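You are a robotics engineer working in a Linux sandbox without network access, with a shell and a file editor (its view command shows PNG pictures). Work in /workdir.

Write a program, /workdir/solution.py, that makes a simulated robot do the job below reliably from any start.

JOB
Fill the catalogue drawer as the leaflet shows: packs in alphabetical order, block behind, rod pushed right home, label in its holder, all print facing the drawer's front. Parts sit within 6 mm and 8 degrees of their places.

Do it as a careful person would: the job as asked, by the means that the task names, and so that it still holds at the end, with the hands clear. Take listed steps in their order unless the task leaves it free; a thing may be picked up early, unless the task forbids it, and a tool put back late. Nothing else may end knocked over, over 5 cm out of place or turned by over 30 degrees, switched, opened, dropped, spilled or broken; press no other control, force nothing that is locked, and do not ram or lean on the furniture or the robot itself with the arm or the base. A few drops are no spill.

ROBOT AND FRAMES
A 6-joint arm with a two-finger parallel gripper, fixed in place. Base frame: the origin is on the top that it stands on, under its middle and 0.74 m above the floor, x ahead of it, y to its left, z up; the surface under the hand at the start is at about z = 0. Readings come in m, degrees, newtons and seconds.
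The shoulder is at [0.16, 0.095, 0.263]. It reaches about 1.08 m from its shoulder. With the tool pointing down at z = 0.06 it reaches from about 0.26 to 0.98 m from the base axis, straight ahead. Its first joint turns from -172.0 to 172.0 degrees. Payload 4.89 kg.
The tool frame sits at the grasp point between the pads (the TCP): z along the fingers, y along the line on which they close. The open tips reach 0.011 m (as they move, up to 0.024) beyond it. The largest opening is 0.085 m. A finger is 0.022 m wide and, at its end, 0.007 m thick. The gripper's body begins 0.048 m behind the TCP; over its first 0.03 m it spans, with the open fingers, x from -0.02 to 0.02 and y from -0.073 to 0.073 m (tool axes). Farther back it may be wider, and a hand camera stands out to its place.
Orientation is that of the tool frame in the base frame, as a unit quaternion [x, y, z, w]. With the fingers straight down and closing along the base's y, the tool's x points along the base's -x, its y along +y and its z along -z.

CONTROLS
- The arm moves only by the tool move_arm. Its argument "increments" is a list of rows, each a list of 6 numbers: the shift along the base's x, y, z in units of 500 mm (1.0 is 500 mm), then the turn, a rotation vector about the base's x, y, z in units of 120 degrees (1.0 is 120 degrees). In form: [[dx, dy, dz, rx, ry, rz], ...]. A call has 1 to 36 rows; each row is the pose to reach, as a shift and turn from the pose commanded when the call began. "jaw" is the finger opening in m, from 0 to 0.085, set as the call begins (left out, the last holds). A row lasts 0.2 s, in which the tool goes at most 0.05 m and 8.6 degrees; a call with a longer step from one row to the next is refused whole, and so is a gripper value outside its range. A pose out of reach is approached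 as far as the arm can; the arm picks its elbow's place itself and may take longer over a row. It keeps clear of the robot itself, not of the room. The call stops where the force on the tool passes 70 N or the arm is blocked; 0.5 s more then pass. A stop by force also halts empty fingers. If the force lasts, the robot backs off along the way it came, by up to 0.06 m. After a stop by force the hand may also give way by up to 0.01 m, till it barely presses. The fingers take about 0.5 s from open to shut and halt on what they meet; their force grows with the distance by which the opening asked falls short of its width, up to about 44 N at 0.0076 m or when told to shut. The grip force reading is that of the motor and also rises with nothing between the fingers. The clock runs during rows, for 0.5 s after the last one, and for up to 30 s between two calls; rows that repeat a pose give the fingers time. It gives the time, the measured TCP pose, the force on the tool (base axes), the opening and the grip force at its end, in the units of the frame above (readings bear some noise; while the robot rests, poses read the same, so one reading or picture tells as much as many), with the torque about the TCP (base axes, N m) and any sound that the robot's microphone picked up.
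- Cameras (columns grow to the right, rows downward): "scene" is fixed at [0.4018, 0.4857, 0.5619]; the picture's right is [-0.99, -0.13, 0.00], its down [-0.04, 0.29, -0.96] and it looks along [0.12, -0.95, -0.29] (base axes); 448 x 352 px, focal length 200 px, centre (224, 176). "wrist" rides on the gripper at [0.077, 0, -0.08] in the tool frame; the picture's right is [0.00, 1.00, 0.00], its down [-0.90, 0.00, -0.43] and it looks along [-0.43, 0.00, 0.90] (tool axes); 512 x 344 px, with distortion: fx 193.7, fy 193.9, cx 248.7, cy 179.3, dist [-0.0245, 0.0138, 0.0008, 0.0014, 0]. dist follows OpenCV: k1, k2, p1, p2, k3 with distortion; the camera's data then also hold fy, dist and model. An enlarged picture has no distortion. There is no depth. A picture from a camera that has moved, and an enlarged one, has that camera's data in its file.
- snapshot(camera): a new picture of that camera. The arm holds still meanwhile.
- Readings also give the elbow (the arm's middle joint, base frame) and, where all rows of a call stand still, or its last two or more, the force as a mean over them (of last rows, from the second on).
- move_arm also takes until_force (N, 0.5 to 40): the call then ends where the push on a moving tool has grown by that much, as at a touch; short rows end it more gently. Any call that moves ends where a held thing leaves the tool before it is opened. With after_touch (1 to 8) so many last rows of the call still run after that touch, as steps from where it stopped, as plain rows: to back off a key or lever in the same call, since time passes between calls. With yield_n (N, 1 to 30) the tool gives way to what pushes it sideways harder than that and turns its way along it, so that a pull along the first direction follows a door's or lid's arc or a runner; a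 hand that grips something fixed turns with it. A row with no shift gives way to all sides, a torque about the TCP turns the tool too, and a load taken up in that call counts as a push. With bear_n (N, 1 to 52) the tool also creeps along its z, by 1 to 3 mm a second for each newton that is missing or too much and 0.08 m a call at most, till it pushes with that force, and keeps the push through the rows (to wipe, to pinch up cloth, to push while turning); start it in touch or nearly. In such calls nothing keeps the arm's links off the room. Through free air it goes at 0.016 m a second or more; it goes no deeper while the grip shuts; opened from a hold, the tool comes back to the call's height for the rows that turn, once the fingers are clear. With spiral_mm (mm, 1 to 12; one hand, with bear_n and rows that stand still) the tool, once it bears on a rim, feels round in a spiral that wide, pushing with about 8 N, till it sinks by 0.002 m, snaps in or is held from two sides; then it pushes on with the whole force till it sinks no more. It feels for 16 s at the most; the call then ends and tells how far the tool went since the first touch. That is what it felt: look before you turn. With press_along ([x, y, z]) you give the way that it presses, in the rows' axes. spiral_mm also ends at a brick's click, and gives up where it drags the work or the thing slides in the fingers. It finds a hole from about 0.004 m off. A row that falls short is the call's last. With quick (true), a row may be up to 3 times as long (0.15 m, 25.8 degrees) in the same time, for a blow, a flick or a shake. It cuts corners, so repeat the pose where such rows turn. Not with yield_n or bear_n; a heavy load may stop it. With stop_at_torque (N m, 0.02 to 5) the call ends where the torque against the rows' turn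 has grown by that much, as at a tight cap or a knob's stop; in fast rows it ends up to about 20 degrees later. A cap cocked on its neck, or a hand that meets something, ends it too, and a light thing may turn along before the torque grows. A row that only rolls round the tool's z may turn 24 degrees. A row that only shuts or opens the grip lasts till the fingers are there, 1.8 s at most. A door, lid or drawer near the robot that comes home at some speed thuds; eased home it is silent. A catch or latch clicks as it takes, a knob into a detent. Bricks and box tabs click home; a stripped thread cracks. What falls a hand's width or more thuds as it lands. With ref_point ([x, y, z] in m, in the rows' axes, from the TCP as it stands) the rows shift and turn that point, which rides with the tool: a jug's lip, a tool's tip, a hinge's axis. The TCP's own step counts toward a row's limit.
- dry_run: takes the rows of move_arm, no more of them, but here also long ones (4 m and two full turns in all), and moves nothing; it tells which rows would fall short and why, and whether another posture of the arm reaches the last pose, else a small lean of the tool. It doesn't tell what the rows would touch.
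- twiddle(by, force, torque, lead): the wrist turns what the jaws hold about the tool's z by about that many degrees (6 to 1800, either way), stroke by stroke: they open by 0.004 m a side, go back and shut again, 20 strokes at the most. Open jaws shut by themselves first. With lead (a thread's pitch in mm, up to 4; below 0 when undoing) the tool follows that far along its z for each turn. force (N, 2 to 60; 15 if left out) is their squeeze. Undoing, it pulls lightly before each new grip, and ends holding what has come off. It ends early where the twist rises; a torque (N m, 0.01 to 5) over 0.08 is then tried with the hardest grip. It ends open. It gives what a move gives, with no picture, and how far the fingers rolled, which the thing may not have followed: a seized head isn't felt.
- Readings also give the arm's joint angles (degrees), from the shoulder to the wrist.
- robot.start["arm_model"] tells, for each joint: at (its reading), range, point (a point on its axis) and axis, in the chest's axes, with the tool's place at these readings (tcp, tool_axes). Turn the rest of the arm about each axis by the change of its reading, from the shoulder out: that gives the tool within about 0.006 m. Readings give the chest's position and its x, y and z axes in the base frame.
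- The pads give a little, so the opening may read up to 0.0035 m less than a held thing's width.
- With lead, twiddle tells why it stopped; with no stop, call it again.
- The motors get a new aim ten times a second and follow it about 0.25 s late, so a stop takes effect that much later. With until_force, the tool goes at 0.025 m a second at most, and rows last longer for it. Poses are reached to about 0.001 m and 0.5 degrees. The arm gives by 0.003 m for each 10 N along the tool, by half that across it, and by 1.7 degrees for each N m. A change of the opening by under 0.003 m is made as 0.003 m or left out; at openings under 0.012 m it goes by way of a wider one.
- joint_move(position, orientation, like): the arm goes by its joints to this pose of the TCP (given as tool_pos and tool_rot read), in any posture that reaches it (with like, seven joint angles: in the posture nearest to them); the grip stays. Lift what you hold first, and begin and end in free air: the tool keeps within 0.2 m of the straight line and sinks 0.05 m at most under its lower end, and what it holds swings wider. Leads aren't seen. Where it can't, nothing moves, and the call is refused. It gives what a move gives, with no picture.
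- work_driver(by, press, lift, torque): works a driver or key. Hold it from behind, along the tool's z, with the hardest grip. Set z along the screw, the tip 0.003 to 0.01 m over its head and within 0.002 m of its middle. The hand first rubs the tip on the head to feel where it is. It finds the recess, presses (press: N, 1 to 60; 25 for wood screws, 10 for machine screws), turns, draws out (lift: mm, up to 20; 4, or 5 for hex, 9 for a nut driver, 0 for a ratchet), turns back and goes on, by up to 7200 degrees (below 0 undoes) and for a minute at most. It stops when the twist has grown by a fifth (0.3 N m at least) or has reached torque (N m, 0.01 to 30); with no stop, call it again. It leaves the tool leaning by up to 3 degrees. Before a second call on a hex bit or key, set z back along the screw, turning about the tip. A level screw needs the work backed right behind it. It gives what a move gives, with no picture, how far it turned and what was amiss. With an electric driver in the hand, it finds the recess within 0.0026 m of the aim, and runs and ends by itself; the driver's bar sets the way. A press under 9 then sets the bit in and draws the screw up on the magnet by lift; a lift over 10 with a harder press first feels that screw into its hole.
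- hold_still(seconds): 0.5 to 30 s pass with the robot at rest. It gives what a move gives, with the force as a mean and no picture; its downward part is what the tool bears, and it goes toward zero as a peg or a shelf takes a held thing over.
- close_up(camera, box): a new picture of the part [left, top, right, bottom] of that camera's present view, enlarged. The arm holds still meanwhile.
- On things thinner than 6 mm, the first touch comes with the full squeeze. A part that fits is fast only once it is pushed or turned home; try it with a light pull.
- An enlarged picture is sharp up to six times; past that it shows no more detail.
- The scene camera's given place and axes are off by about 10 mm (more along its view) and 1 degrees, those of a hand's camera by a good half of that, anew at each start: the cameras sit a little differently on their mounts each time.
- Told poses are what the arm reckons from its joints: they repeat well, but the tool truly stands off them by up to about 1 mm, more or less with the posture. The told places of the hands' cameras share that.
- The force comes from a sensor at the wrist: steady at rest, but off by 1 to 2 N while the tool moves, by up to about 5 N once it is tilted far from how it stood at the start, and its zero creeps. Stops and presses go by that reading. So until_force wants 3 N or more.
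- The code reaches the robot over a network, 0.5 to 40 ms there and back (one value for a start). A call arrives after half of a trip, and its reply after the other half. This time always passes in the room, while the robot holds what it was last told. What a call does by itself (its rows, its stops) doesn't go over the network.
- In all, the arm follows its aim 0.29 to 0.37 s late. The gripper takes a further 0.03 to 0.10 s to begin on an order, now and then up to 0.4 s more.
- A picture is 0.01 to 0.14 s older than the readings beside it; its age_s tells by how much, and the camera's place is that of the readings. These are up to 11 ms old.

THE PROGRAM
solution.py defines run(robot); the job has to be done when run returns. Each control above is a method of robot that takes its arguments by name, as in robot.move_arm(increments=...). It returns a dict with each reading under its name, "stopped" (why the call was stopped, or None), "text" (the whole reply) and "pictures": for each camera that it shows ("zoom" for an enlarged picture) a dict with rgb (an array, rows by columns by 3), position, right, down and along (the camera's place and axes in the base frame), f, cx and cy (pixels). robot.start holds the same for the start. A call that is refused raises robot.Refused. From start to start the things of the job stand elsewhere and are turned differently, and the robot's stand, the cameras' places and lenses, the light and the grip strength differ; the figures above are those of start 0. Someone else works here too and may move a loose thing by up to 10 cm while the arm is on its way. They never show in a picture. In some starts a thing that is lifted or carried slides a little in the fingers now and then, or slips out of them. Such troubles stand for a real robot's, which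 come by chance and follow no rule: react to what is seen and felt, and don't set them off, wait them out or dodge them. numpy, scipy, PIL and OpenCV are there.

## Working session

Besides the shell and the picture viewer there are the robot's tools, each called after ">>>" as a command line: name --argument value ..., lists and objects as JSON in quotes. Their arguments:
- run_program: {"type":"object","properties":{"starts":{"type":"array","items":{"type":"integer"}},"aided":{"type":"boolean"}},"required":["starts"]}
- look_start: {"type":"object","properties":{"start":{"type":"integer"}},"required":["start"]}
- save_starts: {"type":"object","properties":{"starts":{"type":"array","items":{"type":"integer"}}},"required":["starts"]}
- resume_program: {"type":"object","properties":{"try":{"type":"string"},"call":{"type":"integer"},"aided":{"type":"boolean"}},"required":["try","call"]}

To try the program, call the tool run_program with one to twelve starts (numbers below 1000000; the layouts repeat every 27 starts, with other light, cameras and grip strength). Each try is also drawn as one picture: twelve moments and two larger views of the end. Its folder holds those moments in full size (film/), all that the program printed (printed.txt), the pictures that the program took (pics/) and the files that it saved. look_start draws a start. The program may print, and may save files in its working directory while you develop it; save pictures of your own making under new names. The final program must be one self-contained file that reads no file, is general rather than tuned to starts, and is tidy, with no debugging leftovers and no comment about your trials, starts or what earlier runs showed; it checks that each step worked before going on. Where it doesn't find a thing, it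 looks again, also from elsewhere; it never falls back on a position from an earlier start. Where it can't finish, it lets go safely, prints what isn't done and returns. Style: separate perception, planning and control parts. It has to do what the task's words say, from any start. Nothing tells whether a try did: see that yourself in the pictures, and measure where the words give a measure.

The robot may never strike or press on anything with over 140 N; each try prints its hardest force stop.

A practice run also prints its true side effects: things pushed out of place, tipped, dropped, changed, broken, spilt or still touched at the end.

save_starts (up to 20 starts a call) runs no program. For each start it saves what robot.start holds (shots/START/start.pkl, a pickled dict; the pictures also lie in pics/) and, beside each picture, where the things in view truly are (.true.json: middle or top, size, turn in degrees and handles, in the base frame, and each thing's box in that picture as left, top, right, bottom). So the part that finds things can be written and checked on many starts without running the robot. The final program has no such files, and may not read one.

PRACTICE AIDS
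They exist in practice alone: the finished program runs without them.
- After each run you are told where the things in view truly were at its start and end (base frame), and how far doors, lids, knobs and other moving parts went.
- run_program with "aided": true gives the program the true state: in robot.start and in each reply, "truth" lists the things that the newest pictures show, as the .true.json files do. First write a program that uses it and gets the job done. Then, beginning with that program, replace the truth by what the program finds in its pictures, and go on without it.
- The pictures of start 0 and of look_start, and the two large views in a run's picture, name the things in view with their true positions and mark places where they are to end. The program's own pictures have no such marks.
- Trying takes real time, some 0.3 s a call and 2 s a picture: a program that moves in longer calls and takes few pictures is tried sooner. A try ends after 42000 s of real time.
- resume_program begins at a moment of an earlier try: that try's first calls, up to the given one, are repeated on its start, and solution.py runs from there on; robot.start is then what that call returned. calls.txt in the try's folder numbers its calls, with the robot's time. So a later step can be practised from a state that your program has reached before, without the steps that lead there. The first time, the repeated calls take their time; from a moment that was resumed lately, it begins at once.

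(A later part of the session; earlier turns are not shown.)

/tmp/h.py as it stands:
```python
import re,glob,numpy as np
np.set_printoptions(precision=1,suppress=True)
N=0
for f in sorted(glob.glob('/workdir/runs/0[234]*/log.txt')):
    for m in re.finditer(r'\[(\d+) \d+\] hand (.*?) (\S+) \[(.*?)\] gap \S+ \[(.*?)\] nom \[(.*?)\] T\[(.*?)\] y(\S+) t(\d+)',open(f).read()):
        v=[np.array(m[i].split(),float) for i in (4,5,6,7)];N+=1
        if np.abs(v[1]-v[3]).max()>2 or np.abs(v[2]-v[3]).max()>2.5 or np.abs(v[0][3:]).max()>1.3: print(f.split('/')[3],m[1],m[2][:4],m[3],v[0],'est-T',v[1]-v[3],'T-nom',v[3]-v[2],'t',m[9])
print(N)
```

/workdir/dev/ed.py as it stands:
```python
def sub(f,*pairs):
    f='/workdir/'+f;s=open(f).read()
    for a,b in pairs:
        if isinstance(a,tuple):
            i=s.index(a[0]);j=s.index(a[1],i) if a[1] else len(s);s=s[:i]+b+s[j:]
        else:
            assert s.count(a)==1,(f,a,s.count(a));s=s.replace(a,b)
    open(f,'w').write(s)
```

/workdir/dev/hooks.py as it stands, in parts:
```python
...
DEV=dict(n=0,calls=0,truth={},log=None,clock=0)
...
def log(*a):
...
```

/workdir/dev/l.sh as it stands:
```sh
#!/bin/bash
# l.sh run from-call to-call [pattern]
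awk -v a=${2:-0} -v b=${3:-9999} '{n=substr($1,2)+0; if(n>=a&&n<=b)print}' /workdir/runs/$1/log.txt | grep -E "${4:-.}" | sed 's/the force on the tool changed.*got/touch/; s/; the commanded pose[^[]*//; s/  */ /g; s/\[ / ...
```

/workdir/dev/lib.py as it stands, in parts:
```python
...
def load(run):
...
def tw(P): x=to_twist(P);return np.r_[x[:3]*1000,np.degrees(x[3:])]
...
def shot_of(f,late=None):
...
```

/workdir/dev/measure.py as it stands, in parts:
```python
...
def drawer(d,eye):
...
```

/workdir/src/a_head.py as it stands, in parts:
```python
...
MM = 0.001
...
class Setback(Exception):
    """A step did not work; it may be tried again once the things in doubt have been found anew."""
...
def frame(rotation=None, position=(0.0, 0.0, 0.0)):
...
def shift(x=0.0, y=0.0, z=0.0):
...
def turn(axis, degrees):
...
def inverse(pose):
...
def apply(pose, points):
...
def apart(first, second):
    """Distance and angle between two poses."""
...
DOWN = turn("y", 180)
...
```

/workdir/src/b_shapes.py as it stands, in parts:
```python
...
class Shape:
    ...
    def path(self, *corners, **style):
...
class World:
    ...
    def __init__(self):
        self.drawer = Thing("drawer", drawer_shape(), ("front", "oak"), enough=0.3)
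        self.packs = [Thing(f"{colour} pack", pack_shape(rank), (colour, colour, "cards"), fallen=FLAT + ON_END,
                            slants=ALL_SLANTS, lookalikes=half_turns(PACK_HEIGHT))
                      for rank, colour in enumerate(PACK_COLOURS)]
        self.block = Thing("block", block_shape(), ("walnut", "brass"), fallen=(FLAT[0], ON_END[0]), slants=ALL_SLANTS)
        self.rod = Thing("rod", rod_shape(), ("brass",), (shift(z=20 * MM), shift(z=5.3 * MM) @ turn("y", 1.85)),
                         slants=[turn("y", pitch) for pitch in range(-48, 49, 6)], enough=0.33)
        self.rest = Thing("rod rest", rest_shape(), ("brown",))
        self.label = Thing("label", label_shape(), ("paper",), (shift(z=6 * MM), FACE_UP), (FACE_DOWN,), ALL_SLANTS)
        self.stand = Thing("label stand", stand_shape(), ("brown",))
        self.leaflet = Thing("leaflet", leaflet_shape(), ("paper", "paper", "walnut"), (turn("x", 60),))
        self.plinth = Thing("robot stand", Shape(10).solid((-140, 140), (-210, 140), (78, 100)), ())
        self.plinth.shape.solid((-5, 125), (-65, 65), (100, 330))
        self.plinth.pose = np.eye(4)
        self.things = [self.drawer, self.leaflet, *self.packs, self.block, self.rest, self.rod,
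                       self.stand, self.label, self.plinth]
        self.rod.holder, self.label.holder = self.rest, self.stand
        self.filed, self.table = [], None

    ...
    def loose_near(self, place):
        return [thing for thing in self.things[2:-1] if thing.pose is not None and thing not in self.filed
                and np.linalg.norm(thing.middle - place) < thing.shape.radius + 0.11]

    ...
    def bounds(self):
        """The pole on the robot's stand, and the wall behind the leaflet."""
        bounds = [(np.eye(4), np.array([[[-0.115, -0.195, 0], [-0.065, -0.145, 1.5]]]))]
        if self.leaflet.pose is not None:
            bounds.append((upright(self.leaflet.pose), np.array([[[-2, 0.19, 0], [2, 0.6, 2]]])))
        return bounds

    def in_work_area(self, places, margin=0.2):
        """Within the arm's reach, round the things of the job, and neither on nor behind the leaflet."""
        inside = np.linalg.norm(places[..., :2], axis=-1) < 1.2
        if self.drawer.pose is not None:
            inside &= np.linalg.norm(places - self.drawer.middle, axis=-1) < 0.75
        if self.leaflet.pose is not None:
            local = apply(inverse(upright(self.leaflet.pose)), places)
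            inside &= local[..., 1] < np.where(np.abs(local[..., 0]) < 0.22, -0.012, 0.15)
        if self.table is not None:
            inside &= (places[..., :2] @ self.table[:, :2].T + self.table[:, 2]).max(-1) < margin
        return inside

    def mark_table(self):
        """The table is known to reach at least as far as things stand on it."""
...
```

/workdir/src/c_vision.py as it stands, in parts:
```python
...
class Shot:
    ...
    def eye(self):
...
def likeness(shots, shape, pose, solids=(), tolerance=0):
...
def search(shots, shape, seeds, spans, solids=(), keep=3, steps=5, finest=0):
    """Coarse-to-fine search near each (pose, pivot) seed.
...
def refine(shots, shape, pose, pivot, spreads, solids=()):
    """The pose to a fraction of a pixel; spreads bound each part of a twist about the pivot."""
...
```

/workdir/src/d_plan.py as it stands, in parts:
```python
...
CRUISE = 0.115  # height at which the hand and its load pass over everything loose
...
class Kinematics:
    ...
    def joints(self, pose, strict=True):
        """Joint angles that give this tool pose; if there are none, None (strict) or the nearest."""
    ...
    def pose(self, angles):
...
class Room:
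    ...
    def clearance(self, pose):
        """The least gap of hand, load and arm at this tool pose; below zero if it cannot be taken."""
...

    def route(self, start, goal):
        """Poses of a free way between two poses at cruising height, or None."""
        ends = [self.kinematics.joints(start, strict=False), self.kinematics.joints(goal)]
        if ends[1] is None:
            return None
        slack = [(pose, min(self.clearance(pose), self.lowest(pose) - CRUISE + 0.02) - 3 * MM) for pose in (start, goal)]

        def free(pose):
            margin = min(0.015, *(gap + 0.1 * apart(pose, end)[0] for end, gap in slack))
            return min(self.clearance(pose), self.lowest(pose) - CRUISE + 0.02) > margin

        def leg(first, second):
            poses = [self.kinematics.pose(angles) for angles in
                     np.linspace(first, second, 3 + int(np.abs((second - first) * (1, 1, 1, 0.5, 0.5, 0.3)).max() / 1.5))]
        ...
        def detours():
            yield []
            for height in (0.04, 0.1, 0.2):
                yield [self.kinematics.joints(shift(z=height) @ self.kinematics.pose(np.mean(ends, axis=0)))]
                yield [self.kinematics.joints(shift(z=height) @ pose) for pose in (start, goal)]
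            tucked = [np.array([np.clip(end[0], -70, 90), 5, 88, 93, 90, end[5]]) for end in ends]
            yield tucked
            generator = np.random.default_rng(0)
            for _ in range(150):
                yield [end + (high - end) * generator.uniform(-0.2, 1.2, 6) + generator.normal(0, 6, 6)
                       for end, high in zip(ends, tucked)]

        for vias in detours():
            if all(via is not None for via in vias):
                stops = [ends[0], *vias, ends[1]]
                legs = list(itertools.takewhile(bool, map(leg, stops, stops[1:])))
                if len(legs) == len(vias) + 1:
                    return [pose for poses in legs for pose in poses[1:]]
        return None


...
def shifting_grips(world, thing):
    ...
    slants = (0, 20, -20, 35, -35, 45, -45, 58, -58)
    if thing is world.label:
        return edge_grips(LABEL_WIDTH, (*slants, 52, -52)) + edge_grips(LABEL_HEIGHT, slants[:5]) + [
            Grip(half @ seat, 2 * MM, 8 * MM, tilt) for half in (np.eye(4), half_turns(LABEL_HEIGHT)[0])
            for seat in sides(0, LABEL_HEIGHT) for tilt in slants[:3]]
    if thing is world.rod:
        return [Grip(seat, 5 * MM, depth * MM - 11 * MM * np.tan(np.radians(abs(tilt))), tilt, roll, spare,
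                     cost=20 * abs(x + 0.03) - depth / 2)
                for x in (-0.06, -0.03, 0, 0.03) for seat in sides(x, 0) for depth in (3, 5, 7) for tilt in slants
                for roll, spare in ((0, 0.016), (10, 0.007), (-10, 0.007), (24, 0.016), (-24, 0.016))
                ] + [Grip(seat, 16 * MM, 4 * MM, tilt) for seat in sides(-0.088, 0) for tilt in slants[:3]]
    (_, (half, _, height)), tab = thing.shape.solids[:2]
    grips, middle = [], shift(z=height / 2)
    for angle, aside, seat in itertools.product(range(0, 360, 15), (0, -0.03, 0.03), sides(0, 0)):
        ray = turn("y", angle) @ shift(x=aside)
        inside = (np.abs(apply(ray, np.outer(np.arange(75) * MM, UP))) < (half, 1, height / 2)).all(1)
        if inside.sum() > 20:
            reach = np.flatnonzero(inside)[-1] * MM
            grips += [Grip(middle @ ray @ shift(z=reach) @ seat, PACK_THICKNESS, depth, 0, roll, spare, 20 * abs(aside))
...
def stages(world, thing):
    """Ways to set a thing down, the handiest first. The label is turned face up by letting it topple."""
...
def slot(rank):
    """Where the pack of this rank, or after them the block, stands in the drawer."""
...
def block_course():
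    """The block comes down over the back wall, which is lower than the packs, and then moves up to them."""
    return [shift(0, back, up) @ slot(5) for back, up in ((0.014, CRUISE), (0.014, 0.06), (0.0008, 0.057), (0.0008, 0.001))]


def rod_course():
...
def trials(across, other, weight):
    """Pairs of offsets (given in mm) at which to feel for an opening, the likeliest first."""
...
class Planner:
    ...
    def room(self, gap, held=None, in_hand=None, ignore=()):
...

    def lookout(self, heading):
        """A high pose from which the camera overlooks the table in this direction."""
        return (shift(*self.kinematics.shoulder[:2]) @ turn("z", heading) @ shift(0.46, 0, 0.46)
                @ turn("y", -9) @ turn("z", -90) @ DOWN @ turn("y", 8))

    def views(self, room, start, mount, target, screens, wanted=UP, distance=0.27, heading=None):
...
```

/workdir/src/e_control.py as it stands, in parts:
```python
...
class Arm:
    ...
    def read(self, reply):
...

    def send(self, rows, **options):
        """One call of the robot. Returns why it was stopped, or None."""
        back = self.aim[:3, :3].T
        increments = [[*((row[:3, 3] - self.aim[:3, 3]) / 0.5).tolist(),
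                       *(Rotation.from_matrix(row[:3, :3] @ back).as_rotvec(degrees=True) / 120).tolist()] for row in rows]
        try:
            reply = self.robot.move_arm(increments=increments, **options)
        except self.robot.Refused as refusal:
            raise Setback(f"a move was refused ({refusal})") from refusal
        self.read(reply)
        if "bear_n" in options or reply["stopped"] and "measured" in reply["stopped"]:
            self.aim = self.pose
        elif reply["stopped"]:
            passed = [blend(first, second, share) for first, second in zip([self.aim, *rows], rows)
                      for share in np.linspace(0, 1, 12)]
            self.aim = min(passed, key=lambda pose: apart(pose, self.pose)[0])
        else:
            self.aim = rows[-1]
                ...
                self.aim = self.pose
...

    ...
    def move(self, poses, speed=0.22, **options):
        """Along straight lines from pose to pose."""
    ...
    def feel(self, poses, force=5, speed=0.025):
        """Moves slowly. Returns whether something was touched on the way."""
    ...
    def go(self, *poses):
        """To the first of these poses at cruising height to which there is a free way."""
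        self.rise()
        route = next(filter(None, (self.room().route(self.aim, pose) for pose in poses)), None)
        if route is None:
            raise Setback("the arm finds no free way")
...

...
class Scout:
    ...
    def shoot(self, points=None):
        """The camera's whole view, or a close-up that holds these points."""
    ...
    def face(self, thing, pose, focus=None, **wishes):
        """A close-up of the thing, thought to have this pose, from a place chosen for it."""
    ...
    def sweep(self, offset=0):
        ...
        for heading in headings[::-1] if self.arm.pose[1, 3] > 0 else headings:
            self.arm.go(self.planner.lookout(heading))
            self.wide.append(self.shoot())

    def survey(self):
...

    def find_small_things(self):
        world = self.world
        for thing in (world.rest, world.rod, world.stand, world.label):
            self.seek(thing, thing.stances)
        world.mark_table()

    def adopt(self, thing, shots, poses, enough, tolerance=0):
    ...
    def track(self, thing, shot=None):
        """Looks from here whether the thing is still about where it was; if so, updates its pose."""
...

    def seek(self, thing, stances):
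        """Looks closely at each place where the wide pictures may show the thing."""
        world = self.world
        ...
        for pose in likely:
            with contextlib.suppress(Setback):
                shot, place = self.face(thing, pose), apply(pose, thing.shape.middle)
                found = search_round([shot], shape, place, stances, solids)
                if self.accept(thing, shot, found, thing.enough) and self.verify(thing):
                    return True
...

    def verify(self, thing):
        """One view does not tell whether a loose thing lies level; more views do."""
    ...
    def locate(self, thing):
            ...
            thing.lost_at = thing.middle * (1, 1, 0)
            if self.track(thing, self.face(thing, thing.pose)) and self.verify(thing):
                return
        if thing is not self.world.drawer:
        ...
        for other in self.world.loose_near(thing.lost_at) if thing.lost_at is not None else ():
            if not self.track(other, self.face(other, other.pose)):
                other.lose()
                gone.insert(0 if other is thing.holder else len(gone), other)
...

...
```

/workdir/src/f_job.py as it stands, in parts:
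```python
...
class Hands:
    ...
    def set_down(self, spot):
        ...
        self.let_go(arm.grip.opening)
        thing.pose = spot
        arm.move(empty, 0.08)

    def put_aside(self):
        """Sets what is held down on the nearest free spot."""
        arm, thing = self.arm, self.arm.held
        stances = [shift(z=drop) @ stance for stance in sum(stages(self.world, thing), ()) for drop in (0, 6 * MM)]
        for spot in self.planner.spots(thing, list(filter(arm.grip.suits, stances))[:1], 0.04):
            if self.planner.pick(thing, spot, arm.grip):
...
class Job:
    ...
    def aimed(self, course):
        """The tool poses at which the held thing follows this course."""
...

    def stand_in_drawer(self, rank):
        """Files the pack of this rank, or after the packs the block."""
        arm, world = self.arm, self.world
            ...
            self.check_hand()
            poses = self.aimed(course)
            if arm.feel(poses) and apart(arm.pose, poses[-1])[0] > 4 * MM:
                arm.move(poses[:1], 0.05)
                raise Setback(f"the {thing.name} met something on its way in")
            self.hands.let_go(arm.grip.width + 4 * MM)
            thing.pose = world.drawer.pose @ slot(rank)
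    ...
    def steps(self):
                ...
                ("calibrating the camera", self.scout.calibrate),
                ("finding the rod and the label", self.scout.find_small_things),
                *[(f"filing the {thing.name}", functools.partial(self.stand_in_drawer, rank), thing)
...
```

```bash
cd /workdir && python /tmp/h.py | tail -60
```

```text
021_start3 113 purp 0.45 [ 0.5  0.  -2.4  0.3  0.   0. ] est-T [ 1.5 -3.4 -0. ] T-nom [-0.8  2.9 -2.2] t 5
021_start7 60 yell 0.71 [ 0.5 -0.  -5.1 -0.  -0.2 -0.1] est-T [ 0.4 -0.2 -0.6] T-nom [ 0.7  0.1 -4.4] t 12
022_start0 119 purp 0.6 [-0.5 -0.2 -5.3 -0.2  0.2  0.1] est-T [-0.6  1.1 -1.1] T-nom [-0.5 -0.7 -4.1] t 12
022_start0 136 bloc 0.57 [-0.9  0.  -6.7 -0.3  1.2  0.1] est-T [ 0.8 -0.2 -1.9] T-nom [-0.5  0.  -4.8] t 0
022_start0 155 rod 0.44 [ 1.9  0.6 -0.8  0.   1.7  0.6] est-T [ 0.5  0.7 -2.1] T-nom [ 1.5 -0.2  1.3] t 1
022_start0 189 rod 0.44 [ 3.5 -0.1 -0.2  0.   0.4 -0.1] est-T [ 2.7  0.6 -2. ] T-nom [ 0.8 -0.8  1.9] t 4
022_start0 227 rod 0.38 [ 1.6  0.1 -0.6  0.  -0.2 -0.3] est-T [ 0.6  0.7 -2.4] T-nom [ 1.  -0.6  1.8] t 3
022_start0 266 rod 0.42 [ 4.6 -0.1  0.8  0.1 -1.6 -0.9] est-T [ 3.5  0.8 -1.5] T-nom [ 1.1 -1.   2.2] t 4
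022_start0 307 rod 0.33 [-0.6 -0.4 -0.3  0.1 -3.1 -1.5] est-T [-1.   0.9 -1.9] T-nom [ 0.4 -1.4  1.6] t 3
022_start0 345 rod 0.44 [ 2.3 -0.4  0.9  0.1 -2.4 -1.3] est-T [ 2.1  0.9 -1. ] T-nom [ 0.3 -1.3  1.8] t 1
022_start0 387 rod 0.4 [ 0.9 -0.1  0.3  0.1 -2.6 -1.3] est-T [ 0.9  0.9 -1.5] T-nom [ 0.1 -1.   1.8] t 2
022_start0 419 rod 0.37 [ 2.4 -0.   0.4  0.1 -2.  -1.1] est-T [ 2.2  0.6 -2.1] T-nom [ 0.2 -0.6  2.3] t 1
022_start1 61 yell 0.71 [-0.9 -0.6 -5.5 -0.1  0.  -0.2] est-T [ 0.3 -0.4  0.9] T-nom [-0.9 -1.4 -6.1] t 12
022_start1 124 purp 0.65 [ 0.2  0.2 -3.2 -0.3  0.3 -0.2] est-T [0.8 0.5 0.9] T-nom [-0.3 -0.6 -4.1] t 12
022_start1 141 bloc 0.6 [ 1.   0.1  2.6 -0.  -0.2 -0. ] est-T [ 0.6 -0.1  2.5] T-nom [0.2 0.3 0.1] t 1
022_start11 114 blue 0.58 [-1.2 -0.8 -7.1 -1.   0.2  0.1] est-T [-1.4 -0.  -0. ] T-nom [ 0.1 -1.2 -6.9] t 12
022_start11 284 labe 0.29 [-3.9  0.8 -0.2  0.3  1.9 -1.1] est-T [-3.9  0.6  0.3] T-nom [ 0.4 -0.1 -0.5] t 0
022_start11 309 labe 0.29 [-1.4  0.9 -0.1  0.3  1.6 -1. ] est-T [-1.   0.7 -0.7] T-nom [-0.   0.   0.6] t 2
022_start11 340 labe 0.33 [-4.1  0.7  1.3  0.2 -0.  -1.1] est-T [-4.6  0.4  1. ] T-nom [ 0.4 -0.   0.2] t 2
022_start11 368 labe 0.34 [-8.1  0.8  0.5  0.2  1.8 -1. ] est-T [-8.4  0.2  0.4] T-nom [ 0.8 -0.1  0.1] t 1
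022_start11 399 labe 0.25 [-10.1   0.2  -1.4   0.4   2.2  -0.9] est-T [-9.9 -0.1  1. ] T-nom [ 0.5 -0.7 -2.8] t 3
022_start11 437 labe 0.25 [-12.6   1.6  -3.1   0.3   3.6  -1.3] est-T [-12.1   0.3   2. ] T-nom [ 0.6  0.1 -5.6] t 3
022_start11 467 labe 0.34 [-10.7   1.1  -3.8   0.4   5.3  -0.7] est-T [-9.5 -0.1  2. ] T-nom [ 0.5  0.3 -6.5] t 5
022_start9 145 bloc 0.64 [-1.2  1.1 -4.6 -0.2  1.3 -0.3] est-T [1.  1.5 0.7] T-nom [ 0.3 -1.5 -5.3] t 1
022_start9 174 rod 0.43 [ 0.1 -0.8 -0.8  0.   0.8 -0.3] est-T [ 2.  -0.2 -1.4] T-nom [-1.9 -0.6  0.7] t 1
022_start9 210 rod 0.44 [-0.8 -0.4 -1.4  0.   1.5 -0.3] est-T [ 1.1 -0.4 -1.4] T-nom [-1.7 -0.1  0. ] t 1
023_start0 175 rod 0.37 [ 0.7  0.1 -0.4  0.  -2.1 -1.2] est-T [-0.3  0.6 -2. ] T-nom [ 1.  -0.5  1.6] t 4
023_start11 43 red  0.77 [-0.9 -0.3 -5.1 -0.3  0.   0.2] est-T [-0.   0.  -0.9] T-nom [-1.  -0.8 -4. ] t 12
023_start11 173 rod 0.41 [ 0.7  0.1 -1.1 -0.   1.5  0.5] est-T [-0.1  0.3 -1.6] T-nom [-0.2  0.3  0.5] t 1
023_start22 56 red  0.59 [-1.   2.  -5.5  1.6  0.8 -0.1] est-T [ 1.2  0.9 -0.8] T-nom [-1.5 -0.5 -4.7] t 12
024_start13 75 red  0.62 [-2.3 -0.2 -8.8 -0.1  1.1 -0.1] est-T [-0.8  0.6 -1.3] T-nom [ 1.2  1.8 -7.3] t 12
024_start13 102 yell 0.56 [ 0.2 -0.3 -6.6 -0.2 -0.3 -0.2] est-T [ 0.1  0.4 -0.8] T-nom [-0.8  1.  -5.7] t 12
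024_start13 139 blue 0.65 [ 0.2 -0.1 -4.  -0.3 -0.1 -0.1] est-T [-0.4  0.6 -1.1] T-nom [-0.1  0.1 -2.8] t 12
024_start22 105 gree 0.05 [ 3.4 -6.2 -1.4  0.9  0.9 -8.3] est-T [ 1.4  7.8 -2.1] T-nom [ 0.1 -0.9 -2. ] t 90
024_start9 83 yell 0.65 [-0.4 -0.7 -7.3 -0.5  0.5  0. ] est-T [-0.2  0.5 -0.8] T-nom [-1.6 -0.3 -6.4] t 12
036_start14 131 red  0.49 [ 7.9 -0.4  1.9  0.6 -5.  -0.4] est-T [-6.4 18.5  3.4] T-nom [  5.1 -17.    0.6] t 90
036_start6 229 rod 0.52 [-0.  -0.7 -5.  -0.2  3.2 -0.3] est-T [-0.6 -1.5 -6. ] T-nom [0.6 0.7 1. ] t 2
036_start6 279 rod 0.51 [ 1.1  0.4 -0.6  0.   1.3 -0.1] est-T [ 1.1 -0.9 -0.4] T-nom [-0.2  0.3 -0.2] t 1
044_start102 125 purp 0.7 [-0.8  0.3 -1.   0.1  0.  -0.2] est-T [-2.   0.1 -0.7] T-nom [ 1.4  0.4 -0.4] t 12
044_start102 142 bloc 0.64 [-1.1 -0.6 -5.9 -0.   0.5 -0.3] est-T [-1.7 -0.3 -0.7] T-nom [ 0.8  0.1 -5.2] t 1
044_start102 163 rod 0.45 [ 1.5  0.3 -1.2 -0.  -2.1 -0.2] est-T [ 0.   2.  -0.2] T-nom [ 0.5 -0.5 -1. ] t 4
044_start104 62 yell 0.57 [ 0.7 -0.2 -5.3 -0.1 -0.1  0. ] est-T [-0.4  0.2 -0.8] T-nom [ 0.9 -1.5 -4.4] t 12
044_start111 179 rod 0.42 [ 1.9  0.2 -1.2 -0.   1.5  0.2] est-T [-1.9  0.8 -1.3] T-nom [ 0.1 -0.2  0.1] t 0
045_start108 156 rod 0.42 [-4.4  0.4 -1.4  0.  -1.1 -0.4] est-T [-4.6  1.2 -1.9] T-nom [ 0.2 -0.7  0.5] t 0
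045_start108 238 rod 0.47 [-3.5  0.7 -1.5  0.  -0.4 -0.2] est-T [-4.2  0.9 -1.6] T-nom [ 0.8 -0.1  0.2] t 1
045_start109 43 red  0.61 [-1.2 -0.8 -7.8 -0.5  0.3 -0.1] est-T [ 0.5 -0.5 -0.9] T-nom [-1.1 -1.6 -6.6] t 12
045_start109 84 gree 0.67 [-5.7 -0.1 -3.4 -0.3  4.4 -0.8] est-T [-2.3  0.5  2. ] T-nom [ 0.3 -1.4 -5.6] t 12
045_start109 89 gree 0.68 [-5.7 -0.  -2.9 -0.3  4.4 -0.7] est-T [-2.5  0.7  2.1] T-nom [ 0.7 -1.4 -5.3] t 13
045_start109 94 gree 0.62 [-5.9 -0.  -2.9 -0.5  4.4 -0.8] est-T [-3.1  0.6  2.5] T-nom [ 1.  -1.2 -5.8] t 13
045_start109 99 gree 0.57 [ 2.1 -0.7 -6.4 -0.4 -1.8 -0.3] est-T [-0.6 -0.8 -0.3] T-nom [ 1.9 -0.7 -5.8] t 13
045_start109 158 purp 0.62 [-0.2  0.1 -6.9 -0.1  0.  -0.1] est-T [-0.8 -0.4 -0.7] T-nom [ 0.8 -1.  -6.1] t 12
045_start109 216 rod 0.57 [-0.2 -0.8 -2.4  0.2 -0.2  0.3] est-T [ 0.7 -0.4 -2. ] T-nom [-0.1 -0.2 -0.4] t 108
045_start113 151 bloc 0.55 [-0.3 -1.8  0.6 -1.9  0.3 -0. ] est-T [ 0.3 -0.3  0.3] T-nom [-0.   0.3  0.3] t 0
045_start113 156 bloc 0.56 [-0.8 -1.6  0.8 -2.   0.6 -0.1] est-T [0.8 0.1 0.9] T-nom [-0.8 -0.4 -0.1] t 2
045_start113 161 bloc 0.57 [-1.2 -1.7  0.7 -2.   0.9 -0.1] est-T [ 0.  -0.1 -0. ] T-nom [-0.  -0.4  0.7] t 2
045_start113 166 bloc 0.59 [-2.1 -1.6  1.  -2.   1.3 -0. ] est-T [ 0.1 -0.1 -0. ] T-nom [-0.1 -0.9  1. ] t 2
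045_start113 171 bloc 0.56 [-2.5 -1.4  1.1 -1.9  1.6 -0.1] est-T [0.9 0.  0.9] T-nom [-1.  -1.2  0.2] t 2
045_start113 176 bloc 0.59 [-2.6 -1.1  1.7 -1.7  1.6 -0. ] est-T [0.5 0.2 0.3] T-nom [-0.7 -1.5  1.3] t 3
045_start120 181 rod 0.14 [-2.4 -0.   1.9 -0.5 -1.1 -0.3] est-T [ -4.6 -11.3  33.6] T-nom [  3.7   9.1 -31.6] t 40
224
```

```bash
cd /workdir && dev/l.sh 045_start120 0 9999 'rod|SLIDE|SETBACK|SETDOWN|STEP' | cut -c1-170 | sed -n '1,60p'
```

```text
[0 0] STEP survey cpu 1
[18 51] STEP calibrate cpu 28
[27 71] STEP find_small_things cpu 31
[29 81] accept rod rest [0.44 0.44 0.43] [162.72 -91.89 11.51] 45.1 T[163. -92. 12.] y-135.0 t0
[31 87] accept rod [0.39] [197.5 -132.36 5.31] 53.8 T[199. -130. 5.] y-36.0 t2
[37 98] accept3 rod [0.56] [198.58 -130.37 2.79] 53.6 [-0.05 -0. 1. ] T[199. -130. 5.] y-36.0 t2
[45 130] STEP (0,) cpu 48
[63 169] STEP (1,) cpu 52
[82 216] STEP (2,) cpu 55
[100 254] STEP (3,) cpu 58
[118 292] STEP (4,) cpu 61
[136 336] STEP (5,) cpu 64
[152 370] STEP start_rod cpu 66
[152 370] SLIDE [0.24 -0.1 -0.64 0. 0.01 -45. ] cpu 67
[162 392] SETBACK the rod cannot be reached
[165 399] accept rod [0.51] [198.61 -129.83 5.31] 53.8 T[199. -130. 5.] y-36.0 t2
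[171 409] accept3 rod [0.54] [198.49 -129.74 5.08] 54.0 T[199. -130. 5.] y-36.0 t2
[173 414] accept rod [0.47] [198.84 -129.4 5.31] 53.9 T[199. -130. 5.] y-36.0 t2
[177 426] gripped rod 0.0049 [1.1 -1. -2. ] [-0.08 -0.19 -0.4 -0.09 -0.14 -0.06]
[178 430] SETDOWN rod [0.29 -0.16 0.01] [-0.03 0. 1. ]
[181 432] hand rod 0.14 [-2.42 -0.01 1.86 -0.49 -1.06 -0.32] gap 0.0049 [316.42 -87.33 128.56] nom [317.27 -85.12 126.62] T[321. -76. 95.] y-21.0 t40
[184 441] SETBACK row 5: the force on the tool passed its limit at 80 N (the readings are from after the stop)
[188 449] REJECT rod [0.21] [292.36 -149.39 5.31] 67.8 T[309. -107. 5.] y-21.0 t2
[188 449] SETBACK the rod is not where it was
[190 450] REJECT rod [0.23] [293.54 -146.57 5.31] 67.9 T[309. -107. 5.] y-21.0 t2
[192 455] accept rod rest [0.48] [162.64 -92.07 11.51] 45.2 T[163. -92. 12.] y-135.0 t0
[196 461] REJECT rod [0.25 0.1 0.07] [138.43 -140.58 5.31] 44.7 T[309. -107. 5.] y-21.0 t2
[198 463] REJECT rod [0.21 0.12 0.09] [149.26 -129.82 20. ] 45.8 T[309. -107. 5.] y-21.0 t2
[200 468] accept rod [0.4 0.4] [308.24 -107.48 5.3 ] 68.5 T[309. -107. 5.] y-21.0 t2
[206 479] accept3 rod [0.58] [308.33 -107.55 5.2 ] 68.7 T[309. -107. 5.] y-21.0 t2
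[208 483] accept rod [0.37] [309.2 -107.06 5.29] 68.7 T[309. -107. 5.] y-21.0 t2
[211 493] gripped rod 0.0049 [-0.4 -1.2 0.8] [-0.11 0.16 0.01 0.11 -0.01 -0.26]
[212 497] SETDOWN rod [0.34 -0.14 0.01] [-0.03 0. 1. ]
[215 498] hand rod 0.29 [-0.42 0.04 0.33 -0.01 0.32 0.02] gap 0.0049 [325.61 -169.32 126.07] nom [325.79 -168.96 125.72] T[326. -169. 126.] y-22.0 t2
[221 516] accept rod [0.45] [337.58 -137.71 5.3 ] 68.4 T[338. -138. 5.] y-22.0 t2
[228 532] accept3 rod [0.52] [337.64 -137.82 5.42] 68.4 T[338. -138. 5.] y-22.0 t2
[231 541] accept rod [0.44] [337.16 -138.22 5.29] 68.3 T[338. -138. 5.] y-22.0 t2
[235 553] gripped rod 0.0049 [-0.5 -0.6 0.2] [-0.12 0.58 0.28 -0.11 -0.03 0.3 ]
[243 574] hand rod 0.42 [0.75 -0.04 -0.3 -0.02 0.92 0.15] gap 0.0049 [327.59 212.54 16.4 ] nom [327.21 213.18 16.7 ] T[328. 212. 17.] y-146.0 t0
[253 597] STEP thread_rod cpu 86
[258 604] measure rod 0.51 [-0.28 -0.3 -0.02 0. -0. 0.19] R[-0.1 -51.3 13. ] y0.0 t3
[263 622] gripped rod 0.0157 [-0.5 -1.1 0.1] [0.15 0.38 -0.1 0.13 0.05 0.02]
[279 653] measure rod 0.44 [1. -1.77 -0.01 0. -0. -1.12] R[-0.9 56.6 17. ] y0.0 t1
[279 653] STEP push_rod cpu 87
[288 683] measure rod 0.51 [-0.19 2.62 0.01 -0. -0. 1.54] R[-0.3 79.1 17. ] y0.0 t1
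[288 683] STEP close_up_packs cpu 88
[311 739] measure rod 0.45 [-0.08 1.11 -0. -0. -0. 0.8 ] R[-0.8 78.3 17. ] y0.0 t1
[315 744] STEP insert_label cpu 91
[332 792] STEP seat_label cpu 92
[336 796] STEP restore_drawer cpu 92
[336 796] SLIDE [0.69 -0.82 -0.24 0.01 -0.08 44.36] cpu 92
[345 816] STEP inspect cpu 93
[353 826] measure rod 0.52 [-0.23 2.55 0. -0. -0. 1.2 ] R[-1.2 78.4 17. ] y1.0 t1
[356 828] STEP withdraw cpu 95
```

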